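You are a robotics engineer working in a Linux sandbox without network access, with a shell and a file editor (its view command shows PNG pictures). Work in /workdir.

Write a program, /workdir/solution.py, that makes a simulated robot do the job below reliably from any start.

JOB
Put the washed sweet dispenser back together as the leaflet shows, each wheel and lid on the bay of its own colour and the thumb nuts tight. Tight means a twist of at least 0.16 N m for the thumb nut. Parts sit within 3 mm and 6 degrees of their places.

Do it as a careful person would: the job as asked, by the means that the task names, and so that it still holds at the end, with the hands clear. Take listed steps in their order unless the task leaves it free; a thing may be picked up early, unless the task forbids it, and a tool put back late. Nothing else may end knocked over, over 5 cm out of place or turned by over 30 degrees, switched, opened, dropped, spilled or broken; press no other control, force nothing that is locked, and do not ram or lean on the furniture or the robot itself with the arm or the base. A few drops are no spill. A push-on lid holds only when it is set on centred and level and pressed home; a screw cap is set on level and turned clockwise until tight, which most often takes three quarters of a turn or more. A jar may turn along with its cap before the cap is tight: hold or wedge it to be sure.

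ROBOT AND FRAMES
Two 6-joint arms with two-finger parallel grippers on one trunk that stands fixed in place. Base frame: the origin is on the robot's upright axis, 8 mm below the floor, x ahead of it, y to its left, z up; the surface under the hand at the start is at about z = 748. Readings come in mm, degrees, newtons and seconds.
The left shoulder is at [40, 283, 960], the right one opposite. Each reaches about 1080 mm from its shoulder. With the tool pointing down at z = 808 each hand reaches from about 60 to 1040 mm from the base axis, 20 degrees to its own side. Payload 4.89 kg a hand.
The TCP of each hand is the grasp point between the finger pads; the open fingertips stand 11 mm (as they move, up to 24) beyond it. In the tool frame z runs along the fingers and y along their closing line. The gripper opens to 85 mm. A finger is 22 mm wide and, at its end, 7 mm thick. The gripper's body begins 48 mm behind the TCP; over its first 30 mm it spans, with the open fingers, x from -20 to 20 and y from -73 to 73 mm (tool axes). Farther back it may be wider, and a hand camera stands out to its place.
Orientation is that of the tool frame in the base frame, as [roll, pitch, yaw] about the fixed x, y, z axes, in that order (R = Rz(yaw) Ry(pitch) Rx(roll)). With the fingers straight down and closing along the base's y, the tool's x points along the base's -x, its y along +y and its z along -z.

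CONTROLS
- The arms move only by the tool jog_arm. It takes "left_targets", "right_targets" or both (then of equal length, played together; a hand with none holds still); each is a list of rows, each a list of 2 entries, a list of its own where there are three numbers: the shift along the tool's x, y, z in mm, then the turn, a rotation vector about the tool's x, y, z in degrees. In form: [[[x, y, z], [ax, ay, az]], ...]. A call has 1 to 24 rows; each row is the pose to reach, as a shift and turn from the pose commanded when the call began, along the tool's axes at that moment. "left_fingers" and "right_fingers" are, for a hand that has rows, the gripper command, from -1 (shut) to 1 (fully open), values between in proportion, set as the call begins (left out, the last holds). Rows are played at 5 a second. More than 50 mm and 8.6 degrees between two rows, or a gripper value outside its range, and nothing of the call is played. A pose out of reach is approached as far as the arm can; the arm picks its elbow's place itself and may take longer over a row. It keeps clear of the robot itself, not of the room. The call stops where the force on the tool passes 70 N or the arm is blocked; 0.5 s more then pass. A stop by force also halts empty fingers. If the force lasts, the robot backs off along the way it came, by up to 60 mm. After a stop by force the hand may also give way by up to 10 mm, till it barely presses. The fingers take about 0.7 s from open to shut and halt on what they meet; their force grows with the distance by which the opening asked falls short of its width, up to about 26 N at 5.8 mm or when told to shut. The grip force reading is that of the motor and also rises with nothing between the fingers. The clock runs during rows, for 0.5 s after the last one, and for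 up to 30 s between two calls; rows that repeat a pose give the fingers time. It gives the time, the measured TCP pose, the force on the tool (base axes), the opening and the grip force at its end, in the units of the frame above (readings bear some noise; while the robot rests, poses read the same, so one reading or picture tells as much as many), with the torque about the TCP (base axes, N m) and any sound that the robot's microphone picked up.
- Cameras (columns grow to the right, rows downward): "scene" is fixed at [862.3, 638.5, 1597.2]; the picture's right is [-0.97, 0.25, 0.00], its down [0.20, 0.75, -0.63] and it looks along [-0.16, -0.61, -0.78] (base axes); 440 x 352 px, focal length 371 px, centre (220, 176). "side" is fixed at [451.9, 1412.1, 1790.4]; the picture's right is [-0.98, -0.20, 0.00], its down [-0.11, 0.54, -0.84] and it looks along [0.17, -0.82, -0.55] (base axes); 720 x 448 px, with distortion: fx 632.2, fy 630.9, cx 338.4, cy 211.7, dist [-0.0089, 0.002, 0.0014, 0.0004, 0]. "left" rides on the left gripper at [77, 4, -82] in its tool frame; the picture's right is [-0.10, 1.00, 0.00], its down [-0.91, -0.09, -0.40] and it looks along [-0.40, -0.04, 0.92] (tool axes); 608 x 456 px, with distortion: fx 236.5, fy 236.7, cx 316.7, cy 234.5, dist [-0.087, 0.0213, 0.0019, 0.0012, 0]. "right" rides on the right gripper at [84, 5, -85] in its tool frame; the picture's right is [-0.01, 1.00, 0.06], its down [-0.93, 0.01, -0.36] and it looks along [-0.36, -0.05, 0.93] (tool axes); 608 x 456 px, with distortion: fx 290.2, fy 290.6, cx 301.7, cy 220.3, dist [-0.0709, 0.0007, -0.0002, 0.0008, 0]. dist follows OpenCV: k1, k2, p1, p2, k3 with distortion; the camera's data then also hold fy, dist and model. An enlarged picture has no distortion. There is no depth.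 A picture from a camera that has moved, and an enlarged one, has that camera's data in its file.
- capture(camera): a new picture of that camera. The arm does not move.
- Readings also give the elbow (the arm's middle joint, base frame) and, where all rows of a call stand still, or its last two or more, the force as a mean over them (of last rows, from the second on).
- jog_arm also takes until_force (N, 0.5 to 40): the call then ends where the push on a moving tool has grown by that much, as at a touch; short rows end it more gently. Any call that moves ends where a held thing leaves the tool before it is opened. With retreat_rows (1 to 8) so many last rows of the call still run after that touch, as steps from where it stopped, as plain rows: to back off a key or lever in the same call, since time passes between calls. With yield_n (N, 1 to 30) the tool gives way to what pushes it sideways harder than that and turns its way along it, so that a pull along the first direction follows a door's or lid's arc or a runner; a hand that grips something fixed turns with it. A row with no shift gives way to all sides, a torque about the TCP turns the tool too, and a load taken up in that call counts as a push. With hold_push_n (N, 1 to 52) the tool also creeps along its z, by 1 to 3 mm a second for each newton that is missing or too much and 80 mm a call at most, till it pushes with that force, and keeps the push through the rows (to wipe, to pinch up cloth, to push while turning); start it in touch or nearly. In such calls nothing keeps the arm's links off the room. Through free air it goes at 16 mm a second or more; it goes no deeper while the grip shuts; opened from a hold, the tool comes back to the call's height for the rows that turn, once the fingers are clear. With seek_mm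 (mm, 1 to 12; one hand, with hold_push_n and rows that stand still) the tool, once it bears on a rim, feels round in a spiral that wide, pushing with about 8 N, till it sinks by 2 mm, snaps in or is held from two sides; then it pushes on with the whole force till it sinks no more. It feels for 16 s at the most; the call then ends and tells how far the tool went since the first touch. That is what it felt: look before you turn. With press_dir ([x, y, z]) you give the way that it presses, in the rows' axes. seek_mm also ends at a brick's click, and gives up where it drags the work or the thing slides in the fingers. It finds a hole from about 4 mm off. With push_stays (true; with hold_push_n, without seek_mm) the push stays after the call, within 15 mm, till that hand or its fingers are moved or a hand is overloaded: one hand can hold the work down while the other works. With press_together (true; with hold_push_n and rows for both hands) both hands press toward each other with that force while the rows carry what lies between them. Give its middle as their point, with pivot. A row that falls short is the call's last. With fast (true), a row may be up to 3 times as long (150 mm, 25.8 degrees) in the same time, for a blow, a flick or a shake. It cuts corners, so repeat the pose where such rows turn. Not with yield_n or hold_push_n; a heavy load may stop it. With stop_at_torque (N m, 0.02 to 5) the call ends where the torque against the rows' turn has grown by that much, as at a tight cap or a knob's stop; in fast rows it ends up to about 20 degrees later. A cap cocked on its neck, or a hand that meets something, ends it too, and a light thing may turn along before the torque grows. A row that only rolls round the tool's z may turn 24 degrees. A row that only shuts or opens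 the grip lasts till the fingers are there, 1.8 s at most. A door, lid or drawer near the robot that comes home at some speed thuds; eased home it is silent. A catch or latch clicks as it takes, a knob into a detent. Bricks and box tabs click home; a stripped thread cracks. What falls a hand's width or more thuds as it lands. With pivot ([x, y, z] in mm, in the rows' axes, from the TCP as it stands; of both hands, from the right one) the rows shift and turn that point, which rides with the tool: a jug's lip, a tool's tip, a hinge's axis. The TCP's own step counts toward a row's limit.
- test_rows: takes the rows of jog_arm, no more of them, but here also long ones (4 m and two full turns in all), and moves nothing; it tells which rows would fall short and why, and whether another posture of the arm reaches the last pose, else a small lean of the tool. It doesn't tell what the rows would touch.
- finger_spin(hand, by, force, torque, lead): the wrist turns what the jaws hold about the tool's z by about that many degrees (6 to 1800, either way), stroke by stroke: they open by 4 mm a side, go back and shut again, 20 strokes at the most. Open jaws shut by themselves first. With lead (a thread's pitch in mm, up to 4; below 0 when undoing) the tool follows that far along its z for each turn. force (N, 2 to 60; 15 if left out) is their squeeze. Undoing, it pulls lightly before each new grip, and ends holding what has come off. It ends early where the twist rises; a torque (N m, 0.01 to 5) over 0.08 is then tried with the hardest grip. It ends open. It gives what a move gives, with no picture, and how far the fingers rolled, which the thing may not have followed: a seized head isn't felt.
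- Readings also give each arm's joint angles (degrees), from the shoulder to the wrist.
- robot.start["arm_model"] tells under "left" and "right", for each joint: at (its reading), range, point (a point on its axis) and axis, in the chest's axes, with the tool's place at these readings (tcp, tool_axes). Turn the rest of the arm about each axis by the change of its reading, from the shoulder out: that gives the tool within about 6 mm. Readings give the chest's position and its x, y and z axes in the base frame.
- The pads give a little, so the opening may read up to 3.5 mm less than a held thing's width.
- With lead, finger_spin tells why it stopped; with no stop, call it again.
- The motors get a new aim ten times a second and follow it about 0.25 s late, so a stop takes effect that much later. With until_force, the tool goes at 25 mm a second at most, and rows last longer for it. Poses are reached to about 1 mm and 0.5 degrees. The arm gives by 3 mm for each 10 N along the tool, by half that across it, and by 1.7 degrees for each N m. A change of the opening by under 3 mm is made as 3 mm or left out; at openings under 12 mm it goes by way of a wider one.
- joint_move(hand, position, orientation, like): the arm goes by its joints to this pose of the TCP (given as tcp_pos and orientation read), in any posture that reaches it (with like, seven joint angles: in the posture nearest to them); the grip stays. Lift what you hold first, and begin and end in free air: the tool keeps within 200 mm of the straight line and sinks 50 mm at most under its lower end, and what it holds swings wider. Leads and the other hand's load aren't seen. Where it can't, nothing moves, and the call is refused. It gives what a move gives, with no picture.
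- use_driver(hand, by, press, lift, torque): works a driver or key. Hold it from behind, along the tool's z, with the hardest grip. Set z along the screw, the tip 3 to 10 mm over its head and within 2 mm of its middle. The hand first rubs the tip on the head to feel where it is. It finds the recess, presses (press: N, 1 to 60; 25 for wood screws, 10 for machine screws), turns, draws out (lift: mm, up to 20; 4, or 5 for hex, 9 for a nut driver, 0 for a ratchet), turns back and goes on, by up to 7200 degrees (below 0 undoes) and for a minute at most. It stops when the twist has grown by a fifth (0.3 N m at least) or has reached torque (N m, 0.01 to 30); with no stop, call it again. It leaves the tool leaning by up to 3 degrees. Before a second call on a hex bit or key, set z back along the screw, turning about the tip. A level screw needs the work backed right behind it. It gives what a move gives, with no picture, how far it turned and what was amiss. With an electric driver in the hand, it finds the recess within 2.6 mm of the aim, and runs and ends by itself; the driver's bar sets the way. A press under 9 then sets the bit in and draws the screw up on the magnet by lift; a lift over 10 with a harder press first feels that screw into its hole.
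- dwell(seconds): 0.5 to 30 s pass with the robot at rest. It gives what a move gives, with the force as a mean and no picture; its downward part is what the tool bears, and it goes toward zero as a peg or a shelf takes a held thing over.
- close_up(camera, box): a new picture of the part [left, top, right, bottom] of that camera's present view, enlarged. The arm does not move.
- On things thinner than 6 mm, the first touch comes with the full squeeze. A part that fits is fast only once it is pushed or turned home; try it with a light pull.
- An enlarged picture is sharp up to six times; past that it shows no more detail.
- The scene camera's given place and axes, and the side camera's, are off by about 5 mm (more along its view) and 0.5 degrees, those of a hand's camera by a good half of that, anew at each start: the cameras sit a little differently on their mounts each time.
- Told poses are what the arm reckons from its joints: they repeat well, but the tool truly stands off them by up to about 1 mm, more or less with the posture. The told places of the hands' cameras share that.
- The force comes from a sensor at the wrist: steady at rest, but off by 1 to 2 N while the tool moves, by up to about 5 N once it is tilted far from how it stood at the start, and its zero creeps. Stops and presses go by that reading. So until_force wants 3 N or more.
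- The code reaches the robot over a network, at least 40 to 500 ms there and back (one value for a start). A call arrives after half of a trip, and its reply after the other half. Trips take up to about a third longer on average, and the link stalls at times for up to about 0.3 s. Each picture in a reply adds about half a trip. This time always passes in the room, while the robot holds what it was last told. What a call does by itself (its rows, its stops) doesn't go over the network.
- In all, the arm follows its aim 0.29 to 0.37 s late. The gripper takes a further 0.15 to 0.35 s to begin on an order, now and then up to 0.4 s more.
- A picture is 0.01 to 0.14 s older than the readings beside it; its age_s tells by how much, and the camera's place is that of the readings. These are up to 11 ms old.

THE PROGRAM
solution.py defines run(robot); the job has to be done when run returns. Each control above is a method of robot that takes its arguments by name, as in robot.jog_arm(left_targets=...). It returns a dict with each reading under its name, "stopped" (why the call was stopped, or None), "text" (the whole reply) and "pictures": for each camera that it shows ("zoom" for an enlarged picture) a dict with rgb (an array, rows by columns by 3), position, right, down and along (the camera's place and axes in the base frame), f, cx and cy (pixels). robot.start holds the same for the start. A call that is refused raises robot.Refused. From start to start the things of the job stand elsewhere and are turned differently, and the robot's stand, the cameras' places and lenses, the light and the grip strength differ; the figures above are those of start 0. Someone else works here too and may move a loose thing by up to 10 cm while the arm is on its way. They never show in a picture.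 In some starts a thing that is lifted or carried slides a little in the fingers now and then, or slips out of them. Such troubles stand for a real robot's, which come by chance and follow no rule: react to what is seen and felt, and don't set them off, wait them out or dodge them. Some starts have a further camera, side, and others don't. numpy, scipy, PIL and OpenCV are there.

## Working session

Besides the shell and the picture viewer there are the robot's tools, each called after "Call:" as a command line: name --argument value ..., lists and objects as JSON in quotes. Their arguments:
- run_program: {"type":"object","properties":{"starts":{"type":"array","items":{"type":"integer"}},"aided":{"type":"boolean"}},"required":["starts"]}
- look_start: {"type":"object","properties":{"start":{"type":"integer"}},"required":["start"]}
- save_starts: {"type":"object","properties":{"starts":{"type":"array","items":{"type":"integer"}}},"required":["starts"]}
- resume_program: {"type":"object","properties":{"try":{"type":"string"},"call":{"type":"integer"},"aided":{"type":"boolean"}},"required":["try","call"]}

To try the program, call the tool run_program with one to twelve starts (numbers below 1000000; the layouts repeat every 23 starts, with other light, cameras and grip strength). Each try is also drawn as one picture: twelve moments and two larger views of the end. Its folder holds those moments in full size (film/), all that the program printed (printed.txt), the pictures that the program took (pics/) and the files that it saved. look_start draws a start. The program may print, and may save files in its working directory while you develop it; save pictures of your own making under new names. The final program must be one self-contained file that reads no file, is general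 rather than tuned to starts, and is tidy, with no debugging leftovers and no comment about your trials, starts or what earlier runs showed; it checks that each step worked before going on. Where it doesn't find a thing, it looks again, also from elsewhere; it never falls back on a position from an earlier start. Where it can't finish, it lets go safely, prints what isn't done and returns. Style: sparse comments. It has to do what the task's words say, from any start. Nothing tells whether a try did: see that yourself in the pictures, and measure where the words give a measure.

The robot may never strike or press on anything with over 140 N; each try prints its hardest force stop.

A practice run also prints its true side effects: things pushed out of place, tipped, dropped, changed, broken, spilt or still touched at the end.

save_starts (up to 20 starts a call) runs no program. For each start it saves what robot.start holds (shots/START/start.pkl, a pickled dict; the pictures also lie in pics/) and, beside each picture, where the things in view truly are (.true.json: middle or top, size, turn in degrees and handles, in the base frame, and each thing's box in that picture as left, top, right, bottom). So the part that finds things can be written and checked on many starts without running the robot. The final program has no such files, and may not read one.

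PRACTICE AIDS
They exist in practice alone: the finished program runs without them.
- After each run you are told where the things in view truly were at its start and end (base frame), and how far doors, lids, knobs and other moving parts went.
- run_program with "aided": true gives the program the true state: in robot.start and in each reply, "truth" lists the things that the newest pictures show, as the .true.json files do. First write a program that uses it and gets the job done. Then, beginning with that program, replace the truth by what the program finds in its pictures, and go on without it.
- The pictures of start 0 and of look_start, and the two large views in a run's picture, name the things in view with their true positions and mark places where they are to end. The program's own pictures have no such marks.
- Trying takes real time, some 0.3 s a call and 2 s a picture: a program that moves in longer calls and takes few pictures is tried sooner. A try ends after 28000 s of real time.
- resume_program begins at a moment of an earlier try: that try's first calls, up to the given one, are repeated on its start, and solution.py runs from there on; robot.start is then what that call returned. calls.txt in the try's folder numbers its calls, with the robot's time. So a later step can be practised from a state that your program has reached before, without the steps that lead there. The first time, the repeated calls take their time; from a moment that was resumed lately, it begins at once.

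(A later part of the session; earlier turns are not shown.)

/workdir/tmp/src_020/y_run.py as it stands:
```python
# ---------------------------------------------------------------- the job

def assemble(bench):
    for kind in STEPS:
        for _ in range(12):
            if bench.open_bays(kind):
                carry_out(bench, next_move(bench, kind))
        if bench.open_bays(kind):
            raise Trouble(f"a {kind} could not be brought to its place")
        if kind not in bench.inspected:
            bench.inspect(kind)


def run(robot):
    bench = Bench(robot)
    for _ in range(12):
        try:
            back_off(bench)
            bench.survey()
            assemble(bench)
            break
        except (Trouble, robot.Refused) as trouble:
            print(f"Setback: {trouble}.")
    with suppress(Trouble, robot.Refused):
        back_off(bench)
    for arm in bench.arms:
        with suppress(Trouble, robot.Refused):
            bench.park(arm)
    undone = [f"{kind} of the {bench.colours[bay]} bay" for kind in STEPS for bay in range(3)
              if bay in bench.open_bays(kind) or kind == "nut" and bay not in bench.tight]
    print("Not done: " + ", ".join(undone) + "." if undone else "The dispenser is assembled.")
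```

```bash
cd /workdir; wc -l src/*; cat src/k_gather.py; cat src/y_run.py
```

```text
   152 src/a_geometry.py
   237 src/b_views.py
   241 src/c_space.py
   136 src/d_arm.py
   142 src/e_fit.py
   269 src/f_parts.py
   327 src/g_bench.py
   290 src/h_plan.py
   174 src/i_work.py
    76 src/j_nuts.py
   113 src/k_gather.py
    43 src/y_run.py
  2200 total
# ---------------------------------------------------------------- parts behind the dispenser

ROD_OPENING, LONGEST_TUG = 36.0, 50.0


def shut_off(bench, part, base):
    """Whether no grip would take the part when its turn comes."""
    seated = [seat_of(kind, bay, base) for kind, bay in product(STEPS[:STEPS.index(part.kind) + 1], range(3))]
    then = bench.imagined([part, *seated], base)
    plain = (grip_costs(arm, then.obstacles(arm, parked=True), part, FLATS.get(part.kind, 30)) for arm in then.arms)
    return all(np.isinf(cost.min()) for cost in plain) and np.isinf(fetch(then, part, TIGHT).cost)


def reach_cost(bench, part, base, least=TIGHT):
    return fetch(bench.imagined([part], base), part, least).cost


def blockers(bench, lane):
    return [part for part in bench.parts if in_lane(lane, part.middle(bench.scale), spread(part, bench.scale))]


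def rod_grip(bench, lane):
    """The best grip low on the middle rod, against the dispenser's frame. A pad should push the rod along the lane."""
    stances, scale = grid(HEADINGS, TILTS), bench.scale
    width, hover = 2 * ROD_RADIUS * scale, (ROD_TOP - BLOCK_TOP) * scale + LEAD_IN
    grips = grips_at(scale * np.array([ROD_X, 0, BLOCK_TOP + 4]) + pad_drop(stances[:, 1:]) * UP, stances, width)
    by_friction = level(stances[:, 0]) @ unit(lane[0].local(lane[-1].origin))
    parts, moves = list(set(bench.parts) - set(blockers(bench, lane))), []
    for index, arm in enumerate(bench.arms):
        hand, cost = arm.model.hand(width, ROD_OPENING), (stances[:, 1] / 36) ** 2 + 20 * by_friction ** 2
        for frame in lane[::3]:
            then, poses = bench.imagined(parts, frame), on_part(Part("base", frame.origin, frame.yaw), grips)
            cost += pose_costs(arm.model, then.obstacles(then.arms[index], parked=True), poses, hand, hover) / 3
        moves.append(Move(cost.min(), arm, None, grips[np.argmin(cost)], width, ROD_OPENING, hover))
    return cheapest(moves)


def lane_to(base, origin):
    return [replace(base, origin=point) for point in np.linspace(base.origin, np.r_[origin[:2], base.origin[2]], 7)]


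def tug(bench, shift):
    """Draws the bare dispenser a short way over the mat, and finds it anew."""
    lane = lane_to(bench.base, bench.base.origin + shift)
    for part in blockers(bench, lane):
        bring_near(bench, part)
    move = rod_grip(bench, lane)
    if np.isinf(move.cost) or blockers(bench, lane):
        raise Impasse("the dispenser can't be slid")
    arm, base = move.arm, move.arm.base
    grip = on_part(Part("base", base.origin, base.yaw), move.grip)
    bench.take_turn(arm)
    bench.travel(arm, raised(grip, move.hover), move.opening)
    if not arm.line(grip, step=10, rest=2, until_force=6):
        raise Trouble("the fingers met something by the rod")
    arm.fingers(0)
    if arm.width > move.width / 3:
        arm.line(grip + np.r_[shift, 0, 0], step=3, rest=2, until_force=40)
    arm.fingers(move.opening)
    bench.base = replace(base, origin=np.r_[base.origin[:2] + arm.position[:2] - grip[:2], bench.table])
    arm.base = bench.other(arm).base = None
    arm.rise()
    bench.measure_dispenser()


def slide(bench, origin):
    before = np.inf
    while (left := np.linalg.norm((origin - bench.base.origin)[:2])) > 12:
        if left > before - 5:
            raise Impasse("the dispenser does not slide")
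        tug(bench, (origin - bench.base.origin) * [1, 1, 0] * min(LONGEST_TUG / left, 1))
        before = left


def bring_near(bench, part):
    for _ in range(5):
        if part in bench.parts:
            carry_out(bench, make_way(bench, [part]))


def open_way(bench, part):
    """Slides the dispenser as little as it takes to let an arm past its rods."""
    def cost(lane):
        corners = lane[-1].at(grid([PLATE_FRONT, BLOCK_BACK], [-BLOCK_END, BLOCK_END], [0]))
        if (abs(bench.mat.local(corners)[:, :2]) > MAT_HALF - 30).any() or part in blockers(bench, lane):
            return np.inf
        effort = np.linalg.norm(lane[-1].origin - lane[0].origin) / 10 + 12 * len(blockers(bench, lane))
        return effort + reach_cost(bench, part, lane[-1]) + rod_grip(bench, lane).cost / 2

    lanes = [lane_to(bench.base, bench.base.origin + length * level(bench.base.yaw + heading))
             for length, heading in product((30, 50, 90, 135), np.arange(90, 271, 45.0))]
    costs = [cost(lane) for lane in lanes]
    if np.isinf(min(costs)):
        raise Impasse(f"a {part.kind} is out of reach")
    bench.lane += lanes[np.argmin(costs)]
    slide(bench, bench.lane[-1].origin)


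def gather(bench):
    """While the dispenser is bare, fetches the parts to which it would bar the way."""
    for part in list(bench.parts) if all(part.bay is None for part in bench.parts) else ():
        if part in bench.parts and shut_off(bench, part, bench.lane[0] if bench.lane else bench.base):
            with suppress(Impasse):
                for least in (TIGHT, TIGHT / 2):
                    if np.isinf(reach_cost(bench, part, bench.base, least)):
                        open_way(bench, part)
                bring_near(bench, part)
    with suppress(Impasse):
        if bench.lane:
            slide(bench, bench.lane[0].origin)
    bench.lane = []


# ---------------------------------------------------------------- the job

PATIENCE = 6  # setbacks without progress; an impasse counts as three


def assemble(bench):
    for kind in STEPS:
        for _ in range(12):
            if bench.open_bays(kind):
                carry_out(bench, next_move(bench, kind))
        if bench.open_bays(kind):
            raise Trouble(f"a {kind} could not be brought to its place")


def finish(bench, mishaps):
    """Leaves both hands empty and clear, and says what is not done."""
    with suppress(*mishaps):
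        back_off(bench)
    for arm in bench.arms if bench.mat else ():
        with suppress(*mishaps):
            if arm.grasp:
                arm.line(raised(arm.pose, bench.table - arm.position[2]), step=10, until_force=6)
                let_go(bench, arm, arm.held())
            bench.park(arm)
    undone = [f"{kind} of the {bench.colours[bay]} bay" for kind in STEPS for bay in range(3)
              if bay in bench.open_bays(kind) or kind == "nut" and bay not in bench.tight]
    print("Not done: " + ", ".join(undone) + "." if undone else "The dispenser is assembled.")


def run(robot):
    bench, setbacks, mishaps = Bench(robot), [], (Trouble, robot.Refused, ValueError)
    while not setbacks or setbacks.count(setbacks[-1]) < PATIENCE:
        try:
            back_off(bench)
            bench.survey()
            gather(bench)
            assemble(bench)
            break
        except mishaps as trouble:
            print(f"Setback: {trouble}.")
            progress = sum(part.bay is not None for part in bench.parts)
            setbacks += [progress] * (3 if isinstance(trouble, Impasse) else 1)
    finish(bench, mishaps)
```

```bash
cd /workdir; cat src/a_geometry.py src/d_arm.py src/g_bench.py
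```

```text
"""Reassembles the sweet dispenser: cups, spouts, wheels, hoppers, lids, thumb nuts.

Lengths are in mm and angles in degrees. A tool pose is (x, y, z, heading, tilt): heading is
the direction of the camera's side, and tilt leans the fingers that way about their closing line.
"""
import heapq
from contextlib import suppress
from copy import copy
from dataclasses import dataclass, replace
from functools import cached_property, lru_cache
from itertools import combinations, permutations, product

import cv2
import numpy as np
from scipy.optimize import least_squares
from scipy.spatial.transform import Rotation

UP, UPRIGHT = np.array([0.0, 0.0, 1.0]), Rotation.identity()
COLOURS, HUES = ("red", "yellow", "green"), np.array([2.0, 52.0, 132.0])
STEPS = ("cup", "spout", "wheel", "hopper", "lid", "nut")

# The dispenser at scale 1. Its frame starts on the table under the middle ring: x to the back, y to the left.
PITCH = 90.2
PLATE_FRONT, PLATE_TOP, RING_TOP, RING_RADIUS = -34.0, 8.9, 15.3, 26.9
BLOCK_FRONT, BLOCK_BACK, BLOCK_TOP, BLOCK_END = 39.3, 114.5, 88.1, 135.7
RAIL_FRONT, RAIL_TOP, RAIL_SIDE = 30.7, 80.2, 21.7
ROD_X, ROD_RADIUS, ROD_TOP = 76.6, 4.1, 228.5

MAT_HALF = np.array([300.0, 360.0])
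LEAFLET_HALF_WIDTH, LEAFLET_SLANT, LEAFLET_LEAN = 200.0, 283.0, Rotation.from_euler("y", 30, degrees=True)
USUAL_TABLE_Z = 745.0
HAND_PICTURE = (608, 456)


@dataclass(frozen=True)
class Kind:
    radius: float
    height: float
    width: float  # between the pads
    pad_low: float  # the pads' lowest point, above the part's foot
    bite: float  # how high the fingertips may end in a stretched grip
    seat: tuple  # x, z and yaw of its foot on the dispenser
    mouth: float  # z at which its foot meets the ring, block or rod
    proof: float  # the edge support from which it counts as seen


KINDS = {
    "cup": Kind(23.9, 36.0, 47.4, 19.0, 29.0, (0.0, PLATE_TOP, 0), RING_TOP, 0.48),
    "spout": Kind(27.0, 33.8, 22.4, 7.0, 19.0, (14.9, 52.5, 0), BLOCK_TOP, 0.55),
    "wheel": Kind(31.2, 19.1, 61.4, 2.5, 10.0, (ROD_X, 88.7, 30), ROD_TOP, 0.67),
    "hopper": Kind(30.2, 90.3, 60.4, 65.0, 78.0, (ROD_X, 107.8, 0), ROD_TOP, 0.35),
    "lid": Kind(30.7, 24.3, 61.4, 7.5, 9.0, (ROD_X, 190.9, 0), ROD_TOP, 0.73),
    "nut": Kind(16.0, 17.1, 30.8, 2.5, 9.0, (ROD_X, 215.3, 0), ROD_TOP, 0.72),
}


class Trouble(Exception):
    """A step did not go as planned."""


class Impasse(Trouble):
    """A part can't be found or can't be taken."""


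def wrap(angle, period=360.0):
    return (angle + period / 2) % period - period / 2


def unit(v):
    return v / np.maximum(np.linalg.norm(v, axis=-1, keepdims=True), 1e-9)


def level(heading):
    a = np.radians(heading)
    return np.stack([np.cos(a), np.sin(a), np.zeros_like(a)], -1)


def heading_of(v):
    return np.degrees(np.arctan2(v[..., 1], v[..., 0]))


def turned(yaw):
    ahead = level(np.asarray(yaw, float))
    return np.stack([ahead, np.cross(UP, ahead), np.broadcast_to(UP, ahead.shape)], -1)


def tip_of(lie):
    return np.degrees(np.arctan2(*lie.apply(UP)[::2]))


def grid(*axes):
    return np.stack(np.meshgrid(*axes, indexing="ij"), -1).reshape(-1, len(axes)).astype(float)


def tool_axes(pose):
    side, tilt = level(pose[..., 3]), np.radians(pose[..., 4:5])
    x = side * np.cos(tilt) + UP * np.sin(tilt)
    z = side * np.sin(tilt) - UP * np.cos(tilt)
    return np.stack([x, np.cross(z, x), z], -1)


def raised(pose, by):
    return pose + np.array([0, 0, by, 0, 0])


@dataclass
class Frame:
    origin: np.ndarray
    yaw: float
    scale: float = 1.0

    def at(self, local):
        return self.origin + self.scale * np.asarray(local, float) @ turned(self.yaw).T

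    def local(self, point):
        return (point - self.origin) @ turned(self.yaw) / self.scale


@dataclass(eq=False)
class Part:
    kind: str
    foot: np.ndarray
    yaw: float = 0.0
    colour: str = None
    score: float = 0.0
    bay: int = None
    lie: Rotation = UPRIGHT  # how it is tipped, before the yaw
    astray: bool = False  # lying anyhow, on or against something

    @property
    def axes(self):
        return turned(self.yaw) @ self.lie.as_matrix()

    @property
    def fallen(self):
        return self.astray or self.axes[2, 2] < 0.7

    def middle(self, scale):
        return self.foot + KINDS[self.kind].height * scale / 2 * self.axes[:, 2]

    def moved(self, change, scale):
        """The part after a shift and a turn (a rotation vector) about its middle."""
        axes = Rotation.from_rotvec(change[3:], degrees=True).as_matrix() @ self.axes
        yaw = self.yaw + change[5]
        part = replace(self, yaw=yaw, lie=Rotation.from_matrix(turned(yaw).T @ axes))
        return replace(part, foot=self.foot + change[:3] + self.middle(scale) - part.middle(scale))


def bay_y(bay):
    return PITCH * (1 - bay)


# ---------------------------------------------------------------- moving an arm

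class Arm:
    def __init__(self, robot, side):
        self.robot, self.side = robot, side
        self.read(robot.start)
        picture = robot.start["pictures"][side]
        self.lens = {key: value for key, value in picture.items() if key != "rgb"}
        self.mount = {key: self.axes.T @ picture[key] for key in ("right", "down", "along")}
        self.eye = self.axes.T @ (picture["position"] - self.position)
        shoulder = robot.start["chest position"] + np.array(robot.start["arm_model"][side]["point"][0])
        self.model = ArmModel(side, shoulder, self.eye - 13.5 * self.mount["along"])
        self.slip, self.base = np.zeros(6), None
        self.grasp, self.held_width, self.clear_z = None, 0.0, USUAL_TABLE_Z + 345

    def read(self, reply):
        self.position, angles, self.force, self.torque, self.width = (
            np.array(reply[f"{self.side}_{name}"], float)[()]
            for name in ("tcp_pos", "orientation", "contact_force", "wrist_torque", "width"))
        self.axes = Rotation.from_euler("xyz", angles, degrees=True).as_matrix()
        tilt = np.degrees(np.arctan2(self.axes[2, 0], -self.axes[2, 2]))
        self.pose = np.r_[self.position, heading_of(self.axes[:, 1]) + 90, tilt]
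        mishaps = [words for words in ("out of reach", "leant on something") if words in reply.get("text", "")]
        self.stopped = reply.get("stopped") or ", ".join(mishaps)
        if "leant on something" in mishaps:
            print(f"The {self.side} arm has touched something and will keep farther off.")
            self.model.caution += 4
        if "left the tool" in self.stopped:
            self.grasp = None

    def hold(self, part):
        """Notes where the part sits in the tool frame."""
        self.grasp = replace(part, foot=(part.foot - self.position) @ self.axes, yaw=0.0,
                             lie=Rotation.from_matrix(self.axes.T @ part.axes))
        self.held_width = self.width

    def held(self):
        axes = self.axes @ self.grasp.axes
        yaw = heading_of(axes[:, 0])
        return replace(self.grasp, foot=self.position + self.axes @ self.grasp.foot, yaw=yaw,
                       lie=Rotation.from_matrix(turned(yaw).T @ axes))

    def shape(self):
        hand = self.model.hand(self.width, self.width)
        if self.grasp is None:
            return hand
        load = outline_points(self.grasp, self.base.scale)
        return np.concatenate([hand, np.c_[load, np.zeros(len(load))]])

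    def spheres(self, pose):
        return np.concatenate([self.model.solve(pose[None])[4][0], self.model.placed(pose[None], self.shape())[0]])

    def play(self, poses, opening=None, **options):
        """Runs through the poses; true if nothing stopped the arm."""
        if opening is not None:
            options[f"{self.side}_fingers"] = float(np.clip(opening / 42.5 - 1, -1, 1))
        for first in range(0, len(poses), 24):
            batch = np.array(poses[first:first + 24])
            shifts = (batch[:, :3] - self.position) @ self.axes
            turns = Rotation.from_matrix(self.axes.T @ tool_axes(batch)).as_rotvec(degrees=True)
            options[f"{self.side}_targets"] = np.stack([shifts, turns], 1).round(3).tolist()
            self.read(self.robot.jog_arm(**options))
            if self.stopped:
                return False
        return True

    def line(self, *goals, step=20.0, rest=0, **options):
        rows = [np.r_[self.position, goals[0][3] + wrap(self.pose[3] - goals[0][3]), self.pose[4]]]
        for goal in goals:
            way = goal - rows[-1]
            count = int(max(np.linalg.norm(way[:3]) / step, np.hypot(*way[3:]) / min(7.0, step / 3))) + 1
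            rows.extend(np.linspace(rows[-1], goal, count + 1)[1:])
        return self.play(rows[1:] + rows[-1:] * rest, **options)

    def rise(self):
        """Goes straight up to the height at which the last journey ended."""
        if self.clear_z - self.position[2] > 3:
            self.line(raised(self.pose, self.clear_z - self.position[2]), step=15)

    def settle(self, goal, within=0.3):
        for _ in range(3):
            if np.linalg.norm(self.position - goal[:3]) > within or np.hypot(*wrap(self.pose[3:] - goal[3:])) > within:
                self.line(goal, step=10.0, rest=2)

    def follow(self, legs, opening=None):
        """Travels a planned way, slowly at its corners and near things."""
        rows = []
        for poses, gaps in legs:
            length = max(np.linalg.norm((poses[-1] - poses[0])[:3]), 6 * np.hypot(*(poses[-1] - poses[0])[3:]), 1.0)
            done = 0.0
            while done < length:
                ahead = gaps[int(done / length * (len(gaps) - 1)):][:6]
                done += min(32.0, 10 + max(ahead.min(), 0), 20 + 0.6 * done, 14 + 0.5 * (length - done))
                rows.append(poses[0] + (poses[-1] - poses[0]) * min(done / length, 1))
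            rows.append(poses[-1])
        if not self.play(rows + rows[-1:], opening):
            raise Trouble(f"the {self.side} arm was stopped: {self.stopped}")

    def fingers(self, opening):
        self.play([self.pose] * 4, opening)
        for _ in range(4):
            before = self.width
            if abs(before - opening) < 2:
                break
            self.play([self.pose])
            if abs(self.width - before) < 0.5:
                break

    def view(self):
        """What the hand's camera would see from here."""
        axes = {key: self.axes @ axis for key, axis in self.mount.items()}
        return View(dict(self.lens, position=self.position + self.axes @ self.eye, **axes), self.slip)

    def zoom(self, point, radius):
        """An enlarged picture of the ball round a point."""
        view = self.view()
        half = self.lens["f"] * radius / ((point - view.origin) @ view.axes[:, 2])
        size = np.minimum(np.array([4 / 3, 1]) * max(half, 38), np.array(HAND_PICTURE) / 2)
        middle = np.clip(view.project(point), size, HAND_PICTURE - size)
        box = np.r_[middle - size, middle + size].round().astype(int).tolist()
        view = View(self.robot.close_up(camera=self.side, box=box)["pictures"]["zoom"], self.slip)
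        view.hidden = np.zeros(view.rgb.shape[:2], np.uint8)
        for *centre, size in self.model.placed(self.pose[None], self.model.fingers(self.width, self.width, 0))[0]:
            pixel = view.project(np.array(centre)).round().astype(int).tolist()
            cv2.circle(view.hidden, pixel, int(1.2 * (size + 1) / view.pixel_size(centre)), 1, -1)
        return view

    def aimed(self, point, distance, stances):
        """Poses at the given headings and tilts from which the camera sees the point past the fingers."""
        poses = np.c_[np.zeros((len(stances), 3)), stances]
        sight = unit(self.mount["along"] - 0.16 * self.mount["down"])
        axes = tool_axes(poses)
        poses[:, :3] = point - axes @ (self.eye + distance * sight)
        return poses, axes @ sight


# ---------------------------------------------------------------- the bench

# Where the hands look on the mat (x, y), and from how far, in each round of a search.
SURVEYS = [((-185, 90), (-260, -60, 150, 360), 470), ((-240, -50, 160), (-290, -150, 50, 270), 420),
           ((-200, -20, 200), (-320, -190, 0, 200, 420), 380)]


class Bench:
    """What is known of the room, and the ways to move and look about in it."""

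    def __init__(self, robot):
        self.robot, self.rng = robot, np.random.default_rng(0)
        self.arms = [Arm(robot, side) for side in ("right", "left")]
        self.base = self.mat = self.leaflet = self.busy = None
        self.parts, self.doubts, self.clutter, self.room_views = [], [], [], []
        self.colours, self.tight, self.surveyed = COLOURS, set(), False
        self.lane = []  # where the dispenser passes when it is slid aside, from its own place on

    def locate(self):
        """A first, rough idea of where the dispenser and the mat are."""
        views = [View(self.robot.capture(camera=camera)["pictures"][camera]) for camera in ("scene", "left", "right")]
        _, base, colours = max((find_rings(view, USUAL_TABLE_Z) for view in views), key=lambda found: found[0])
        if base is None:
            for arm in self.arms:
                arm.line(arm.pose + [0, -40 * arm.model.sign, 25, 0, 0], until_force=8)
            raise Trouble("the dispenser is not in view")
        self.base, self.colours = face_front(views, base, colours)
        self.mat = find_mat(views, self.base)

    @property
    def table(self):
        return self.base.origin[2]

    @property
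    def scale(self):
        return self.base.scale

    def by_nearness(self):
        return sorted(self.arms, key=lambda arm: np.linalg.norm(arm.model.shoulder - self.mat.at([0, 80, 0])))

    def other(self, arm):
        return self.arms[arm is self.arms[0]]

    def imagined(self, parts, base):
        """The bench with only these parts, and with the dispenser at another place."""
        bench = copy(self)
        bench.arms, bench.parts = [copy(arm) for arm in self.arms], parts
        for owner in (bench, *bench.arms):
            owner.base = base
        return bench

    def obstacles(self, arm, *without, parked=False):
        """The room with the other arm, as it stands or once it is parked."""
        room, other = self.room(arm, *without), self.other(arm)
        room.balls = other.spheres(self.berth(other) if parked else other.pose) + [0, 0, 0, ARMS_APART]
        return room

    def room(self, arm, *without):
        room = Obstacles(self.table)
        room.box(Frame(arm.model.shoulder * [1, 0, 1], 0.0), (-300, -650, -1000), (150, 650, -140))
        room.box(self.mat, (MAT_HALF[0] + 110, -1500, -800), (1200, 1500, 1500))
        room.box(self.mat, (-500, -1500, -800), (800, -950, 1500))
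        room.box(self.mat, (70, 470, 0), (500, 1500, 300))
        if not self.surveyed:
            room.box(self.mat, (-330, -400, 0), (500, 1500, 270))
            room.box(self.mat, (200, -400, 0), (500, 1500, 310))
            return room
        for low, high in self.clutter:
< truncated lines 357-361 >
...))
        room.box(base, (BLOCK_FRONT, -BLOCK_END, 0), (BLOCK_BACK, BLOCK_END, BLOCK_TOP))
        for y in map(bay_y, range(3)):
            room.box(base, (RAIL_FRONT, y - RAIL_SIDE, 38), (BLOCK_FRONT, y + RAIL_SIDE, RAIL_TOP))
            room.post(base.at([ROD_X, y, ROD_TOP]), ROD_RADIUS)
        for part in self.parts:
            kind = KINDS[part.kind]
            if part in without:
                continue
            if part.kind == "spout" or part.fallen:
                corners = part.lie.apply(creases(part.kind, 12.0)[0])
                room.box(Frame(part.foot, part.yaw, base.scale), corners.min(0), corners.max(0))
            else:
                room.post(part.foot + kind.height * base.scale * UP, kind.radius * base.scale)
        return room

    def travel(self, arm, goal, opening=None):
        """Goes to a pose, higher than any loose part stands, and with a load over the mat."""
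        def allowed(pose):
            return arm.grasp is None or (abs(self.mat.local(pose[:3])[:2]) < MAT_HALF - 40).all()

        if opening is not None and opening < arm.width - 10:
            arm.fingers(opening)
        hand = arm.shape() if opening is None else np.concatenate([arm.shape(), arm.model.hand(opening, opening)])
        room = self.obstacles(arm)
        room.floor += KINDS["hopper"].height * self.scale - TIGHT
        arm.clear_z = 0.0
        arm.follow(Router(arm.model, room, hand, arm.pose, goal).route(self.rng, allowed), opening)
        arm.clear_z = goal[2]

    def berth(self, arm):
        aside = arm.model.shoulder[1] * np.arange(0.7, 1.4, 0.1)
        x, y, z = grid(np.arange(270, 451, 30.0), aside, [self.table + 470]).T
        poses = np.c_[x, y, z, np.full(len(x), 180.0), np.zeros(len(x))]
        cost = pose_costs(arm.model, self.room(arm, *self.parts), poses, arm.model.hand(85, 85), least=25)
        return poses[np.argmin(cost + (x - abs(y)) / 100)]

    def park(self, arm):
        if np.linalg.norm(arm.position - self.berth(arm)[:3]) > 10:
            self.travel(arm, self.berth(arm))

    def take_turn(self, arm):
        """Gets the other arm out of the way."""
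        self.park(self.other(arm))
        self.busy = arm

    def outlooks(self, arm, point, distance, room):
        """Poses with a view of the point, their lines of sight and their costs."""
        poses, sights = arm.aimed(point, distance, grid(np.arange(0, 360, 20.0), np.arange(-35, 66, 10.0)))
        cost = pose_costs(arm.model, room, poses, arm.shape(), least=ROOMY + 4)
        keep = np.isfinite(cost) & (sights[:, 2] < -0.55)
        return poses[keep], sights[keep], cost[keep]

    def calibrate(self, arm):
        centre, room = self.base.at([35, 0, 70]), self.obstacles(arm)
        poses = np.concatenate([self.outlooks(arm, centre, distance, room)[0] for distance in (330, 400, 480)])
        poses = np.concatenate([poses + np.c_[aside * tool_axes(poses)[..., 1], 0 * poses[:, :2]]
                                for aside in (-170, 0, 170)])
        axes = tool_axes(poses)
        eyes = poses[:, :3] + axes @ arm.eye
        local = unit(self.base.local(eyes) - [0, 0, PLATE_TOP])
        usable = pose_costs(arm.model, room, poses, arm.shape(), least=ROOMY + 4) < 6
        usable &= (local[:, 0] < 0.2) & (local[:, 2] > 0.68)
        usable &= self.rng.random(len(poses)) < 0.8  # so that a second attempt looks from elsewhere
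        poses, axes, eyes = poses[usable], axes[usable], eyes[usable]
        if len(poses) < 10:
            raise Trouble(f"the {arm.side} hand has no view of the dispenser")
        # Each view tells of the dispenser's place, the camera's shift and the scale; take those that tell most.
        effects = np.concatenate([np.broadcast_to(np.eye(3), axes.shape), -axes, (eyes - centre)[..., None] / 400], -1)
        lessons, known, chosen = effects.transpose(0, 2, 1) @ effects, 0.01 * np.eye(7), []
        for _ in range(6):
            best = np.argmin(np.trace(np.linalg.inv(known + lessons), axis1=1, axis2=2))
            known = known + lessons[best]
            chosen.append(arm.model.unwound(poses[best]))
        views = []
        for pose in sorted(chosen, key=lambda pose: pose[3], reverse=chosen[0][3] < 0):
            self.travel(arm, pose)
            views.append(arm.zoom(centre, 150))
        base, colours = rings_in_all(views, self.table)
        if abs(wrap(base.yaw - self.base.yaw)) > 90:
            base, colours = replace(base, yaw=base.yaw + 180), colours[::-1]
        base, slip, share = calibrate(views, base, colours)
        if share < 0.68:
            raise Trouble("the dispenser was not found")
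        self.base, self.colours, arm.base, arm.slip = base, colours, base, slip
        self.mat.origin[2] = self.table
        self.room_views += [View(view.picture, slip, view.hidden) for view in views]

    def measure_dispenser(self):
        for arm in self.by_nearness()[::-1]:
            if arm.base is None:
                self.take_turn(arm)
                self.calibrate(arm)

    def look_down(self, arm, point, distance, radius, sight=-UP):
        """A picture of the point, as nearly along a line of sight as the arm gets."""
        poses, sights, cost = self.outlooks(arm, point, distance, self.obstacles(arm))
        if not len(poses):
            return None
        poses = np.array([arm.model.unwound(pose) for pose in poses])
        cost = cost / 3 + 25 * (1 - sights @ unit(sight)) + pose_gap(poses, arm.model.unwound(arm.pose)) / 300
        self.travel(arm, poses[np.argmin(cost)])
        return arm.zoom(point, radius)

    def in_the_open(self, points):
        x, y, _ = np.moveaxis(self.base.local(points), -1, 0)
        free = (x < PLATE_FRONT - 10) | (x > BLOCK_BACK + 10) | (abs(y) > BLOCK_END + 10)
        x, y, _ = np.moveaxis(self.leaflet.local(points), -1, 0)
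        return free & ((x < -10) | (abs(y) > LEAFLET_HALF_WIDTH + 10))

    def vacant(self, points):
        clear = [np.linalg.norm((points - part.middle(self.scale))[..., :2], axis=-1) > spread(part, self.scale) + 6
                 for part in self.parts]
        return np.all(clear, 0) & self.in_the_open(points)

    def patches(self, views):
        """The middles of the patches of mat that something else than the known parts covers, the plainest first."""
        points = floor_points(self.mat, *(np.arange(6 - half, half - 5, 3.0) for half in MAT_HALF), 10.0)
        bare = bare_mat(views, self.base, points).clip(0)
        cover = cv2.morphologyEx(bare, cv2.MORPH_BLACKHAT, np.uint8(band(39, 3, 0, 40) > 0))
        covered = np.uint8((cover > 0.18) & self.vacant(points))
        count, labels = cv2.connectedComponents(cv2.morphologyEx(covered, cv2.MORPH_OPEN, np.ones((3, 3), np.uint8)))
        patches = sorted((labels == label for label in range(1, count)), key=lambda patch: -(cover[patch] ** 2).sum())
        return [points[patch].mean(0) - 10 * UP for patch in patches if patch.sum() > 14]

    def examine(self, arm, spot, kinds):
        """What part is at a spot and how it lies, judged from above and from both its ends."""
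        spot, scale = np.r_[spot[:2], self.table], self.scale
        view = self.look_down(arm, spot + 20 * UP, 280, 95)
        found = [coloured(view, settle_on(view, resting(Part(kind, spot, lie=lie), spot, scale), scale, 21), scale)
                 for kind in kinds for lie in LIES[kind] if view]
        others = [part for part in self.parts if np.linalg.norm((part.middle(scale) - spot)[:2]) > 10]
        found = [part for part in found if not any(overlap(part, other, scale) for other in others)]
        best = max(found, key=proven, default=None)
        if best is None or proven(best) < 0.5:
            return []
        found += [spun(part, 180, scale) for part in found if looks_alike(part) == 360]
        ends = [self.look_down(arm, best.middle(scale), 240, 70, end * level(best.yaw) - UP) for end in (-1, 1)]
        views = [view] + [end for end in ends if end]
        for part in found:
            part.score = np.mean([fit_part([view], part, scale).score for view in views])
        best = max(found, key=lambda part: (credible(part), part.score - KINDS[part.kind].proof))
        if len(views) == 3 and best.score < 0.55 and best.kind != "hopper":
            middles = best.middle(scale) + grid(*[np.arange(-16, 17, 4.0)] * 2, np.arange(-4, 17, 4.0))
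            leaning = find_astray(views, best.kind, scale, middles, self.rng)
            if leaning.score > max(0.55, 0.9 * KINDS[best.kind].proof):
                return [leaning]
        return [best] if credible(best) and (len(views) == 3 or not best.fallen) else []

    def spot(self, view, near=None):
        """The sure and all sightings of loose parts in a view: on the mat and just beside it, or only near a point."""
        spots = self.mat.at(grid(np.arange(-300, 300, 3.0), np.arange(-360, 470, 3.0), [0]))
        if near is not None:
            spots = spots[np.linalg.norm(spots - near, axis=1) < 170]
        view.hide(self.base.at(grid([PLATE_FRONT, BLOCK_BACK], [-BLOCK_END, BLOCK_END], [0])))
        view.hide(self.base.at(grid([BLOCK_FRONT, BLOCK_BACK], [-BLOCK_END, BLOCK_END], [BLOCK_TOP])))
        for part in self.parts:
            if part.bay is not None:
                view.hide(outline_points(part, self.scale))
        spots = spots[self.in_the_open(spots)]
        found = [part for kind in STEPS if self.open_bays(kind) for part in sightings(view, kind, self.scale, spots)]
        return unexplained(view, distinct(found, self.scale), self.scale), found

    def check_around(self, arm, point):
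        for seen in self.spot(arm.zoom(point, 170), point)[0]:
            if not any(overlap(seen, known, self.scale) for known in self.parts + self.doubts):
                self.doubts.append(seen)
                raise Trouble(f"a {seen.kind} has been moved")

    def seated(self, arm, kind, bay):
        """The part that has dropped into its seat, if one has."""
        seat = seat_of(kind, bay, arm.base)
        views = [self.look_down(arm, seat.middle(self.scale), 280, 80, level(self.base.yaw + side) - UP)
                 for side in (-35, 35)]
        found = [coloured(view, settle_on(view, seat, self.scale, 1.5), self.scale) for view in views if view]
        return [part for part in found[:1]
                if min(map(proven, found)) > 0.8 and part.colour in (None, self.colours[bay])]

    def perches(self, arm, kind, bay):
        """Where the middle of a part may be that has dropped onto a bay."""
        xs, ys, zs = np.arange(-50, BLOCK_BACK, 4.0), bay_y(bay) + np.arange(-56, 57, 4.0), np.arange(12, 140, 4.0)
        points = self.base.at(grid(xs, ys, zs))
        room, size = self.room(arm), max(KINDS[kind].radius, KINDS[kind].height / 2)
        here, below = (room.gaps(np.c_[points - drop * UP, np.zeros(len(points))][:, None]).min(1)
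                       for drop in (0, size))
        return points[(here > 3) & (below < 3)]

    def strays(self, arm, kind):
        """The part that has dropped onto the dispenser, if one has."""
        sights = [lean * level(self.base.yaw + side) - UP for lean, side in ((0.8, -65), (0.9, 0), (0.6, 75))]
        found = []
        for bay in range(3):
            views = [self.look_down(arm, self.base.at([25, bay_y(bay), 45]), 290, 105, sight) for sight in sights]
            views = [view for view in views if view]
            for view, part in product(views, self.parts):
                if part.kind == kind:
                    view.hide(outline_points(part, self.scale))
            if len(views) > 1:
                found.append(find_astray(views, kind, self.scale, self.perches(arm, kind, bay), self.rng))
        return sorted(filter(credible, found), key=proven)[-1:]

    def open_bays(self, kind):
        return [bay for bay in range(3) if not any(part.kind == kind and part.bay == bay for part in self.parts)]

    def take_stock(self, checked, found):
        """Takes the checked parts, then the best sightings, as the loose ones; gives the kinds that are missing."""
        wanted = [(kind, self.colours[bay] if kind in ("wheel", "lid") else None)
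                  for kind in STEPS for bay in self.open_bays(kind)]
        self.parts = [part for part in self.parts if part.bay is not None]
        for part in checked + distinct(found, self.scale):
            if (part.kind, part.colour) in wanted and not any(overlap(part, other, self.scale) for other in self.parts):
                wanted.remove((part.kind, part.colour))
                self.parts.append(part)
        return {kind for kind, _ in wanted}

    def survey(self):
        """Finds all loose parts afresh, looking again from other places while any is missing."""
        if not self.room_views:
            self.locate()
        self.measure_dispenser()
        arms, before, found, checked = self.by_nearness(), list(self.parts), [], []
        for round_, (xs, ys, distance) in enumerate(SURVEYS):
            arm, views = arms[round_ % 2], []
            self.take_turn(arm)
            for row, x in enumerate(xs):
                views += [self.look_down(arm, self.mat.at([x, y, 0]), distance, 185) for y in ys[::(-1) ** row]]
            views = [view for view in views if view]
            if not self.surveyed:
                self.mat = find_mat(views, self.base)
                self.leaflet = find_leaflet(views + self.room_views, self.mat)
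            sure, faint = (sum(column, []) for column in zip(*map(self.spot, views)))
            found += sure
            missing = self.take_stock(checked, found)
            if round_ == 0:
                self.clutter, self.surveyed = find_clutter(views, self.mat, self.parts), True
            for part in self.parts if before else ():
                if not any(same(part, known) for known in before + checked):
                    checked += self.examine(arm, part.foot, missing | {part.kind})
                    found = [seen for seen in found if round_ or not overlap(seen, part, self.scale)]
            missing = self.take_stock(checked, found)
            leads = before + sorted((part for part in faint if 0.6 < proven(part)), key=proven, reverse=True)
            leads = list(filter(self.vacant, [part.middle(self.scale) for part in leads if part.kind in missing]))
            for spot in leads[:1] + self.patches(views)[:3 + 2 * len(missing)] + leads[1:8]:
                if missing and self.vacant(spot):
                    checked += self.examine(arm, spot, missing)
                    missing = self.take_stock(checked, found)
            due = next((kind for kind in STEPS if self.open_bays(kind)), None)
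            if due in missing and round_ == 0:
                self.parts += [part for bay in self.open_bays(due) for part in self.seated(arm, due, bay)]
            if due in self.take_stock(checked, found):
                checked += self.strays(arm, due)
            if not self.take_stock(checked, found):
                return
```

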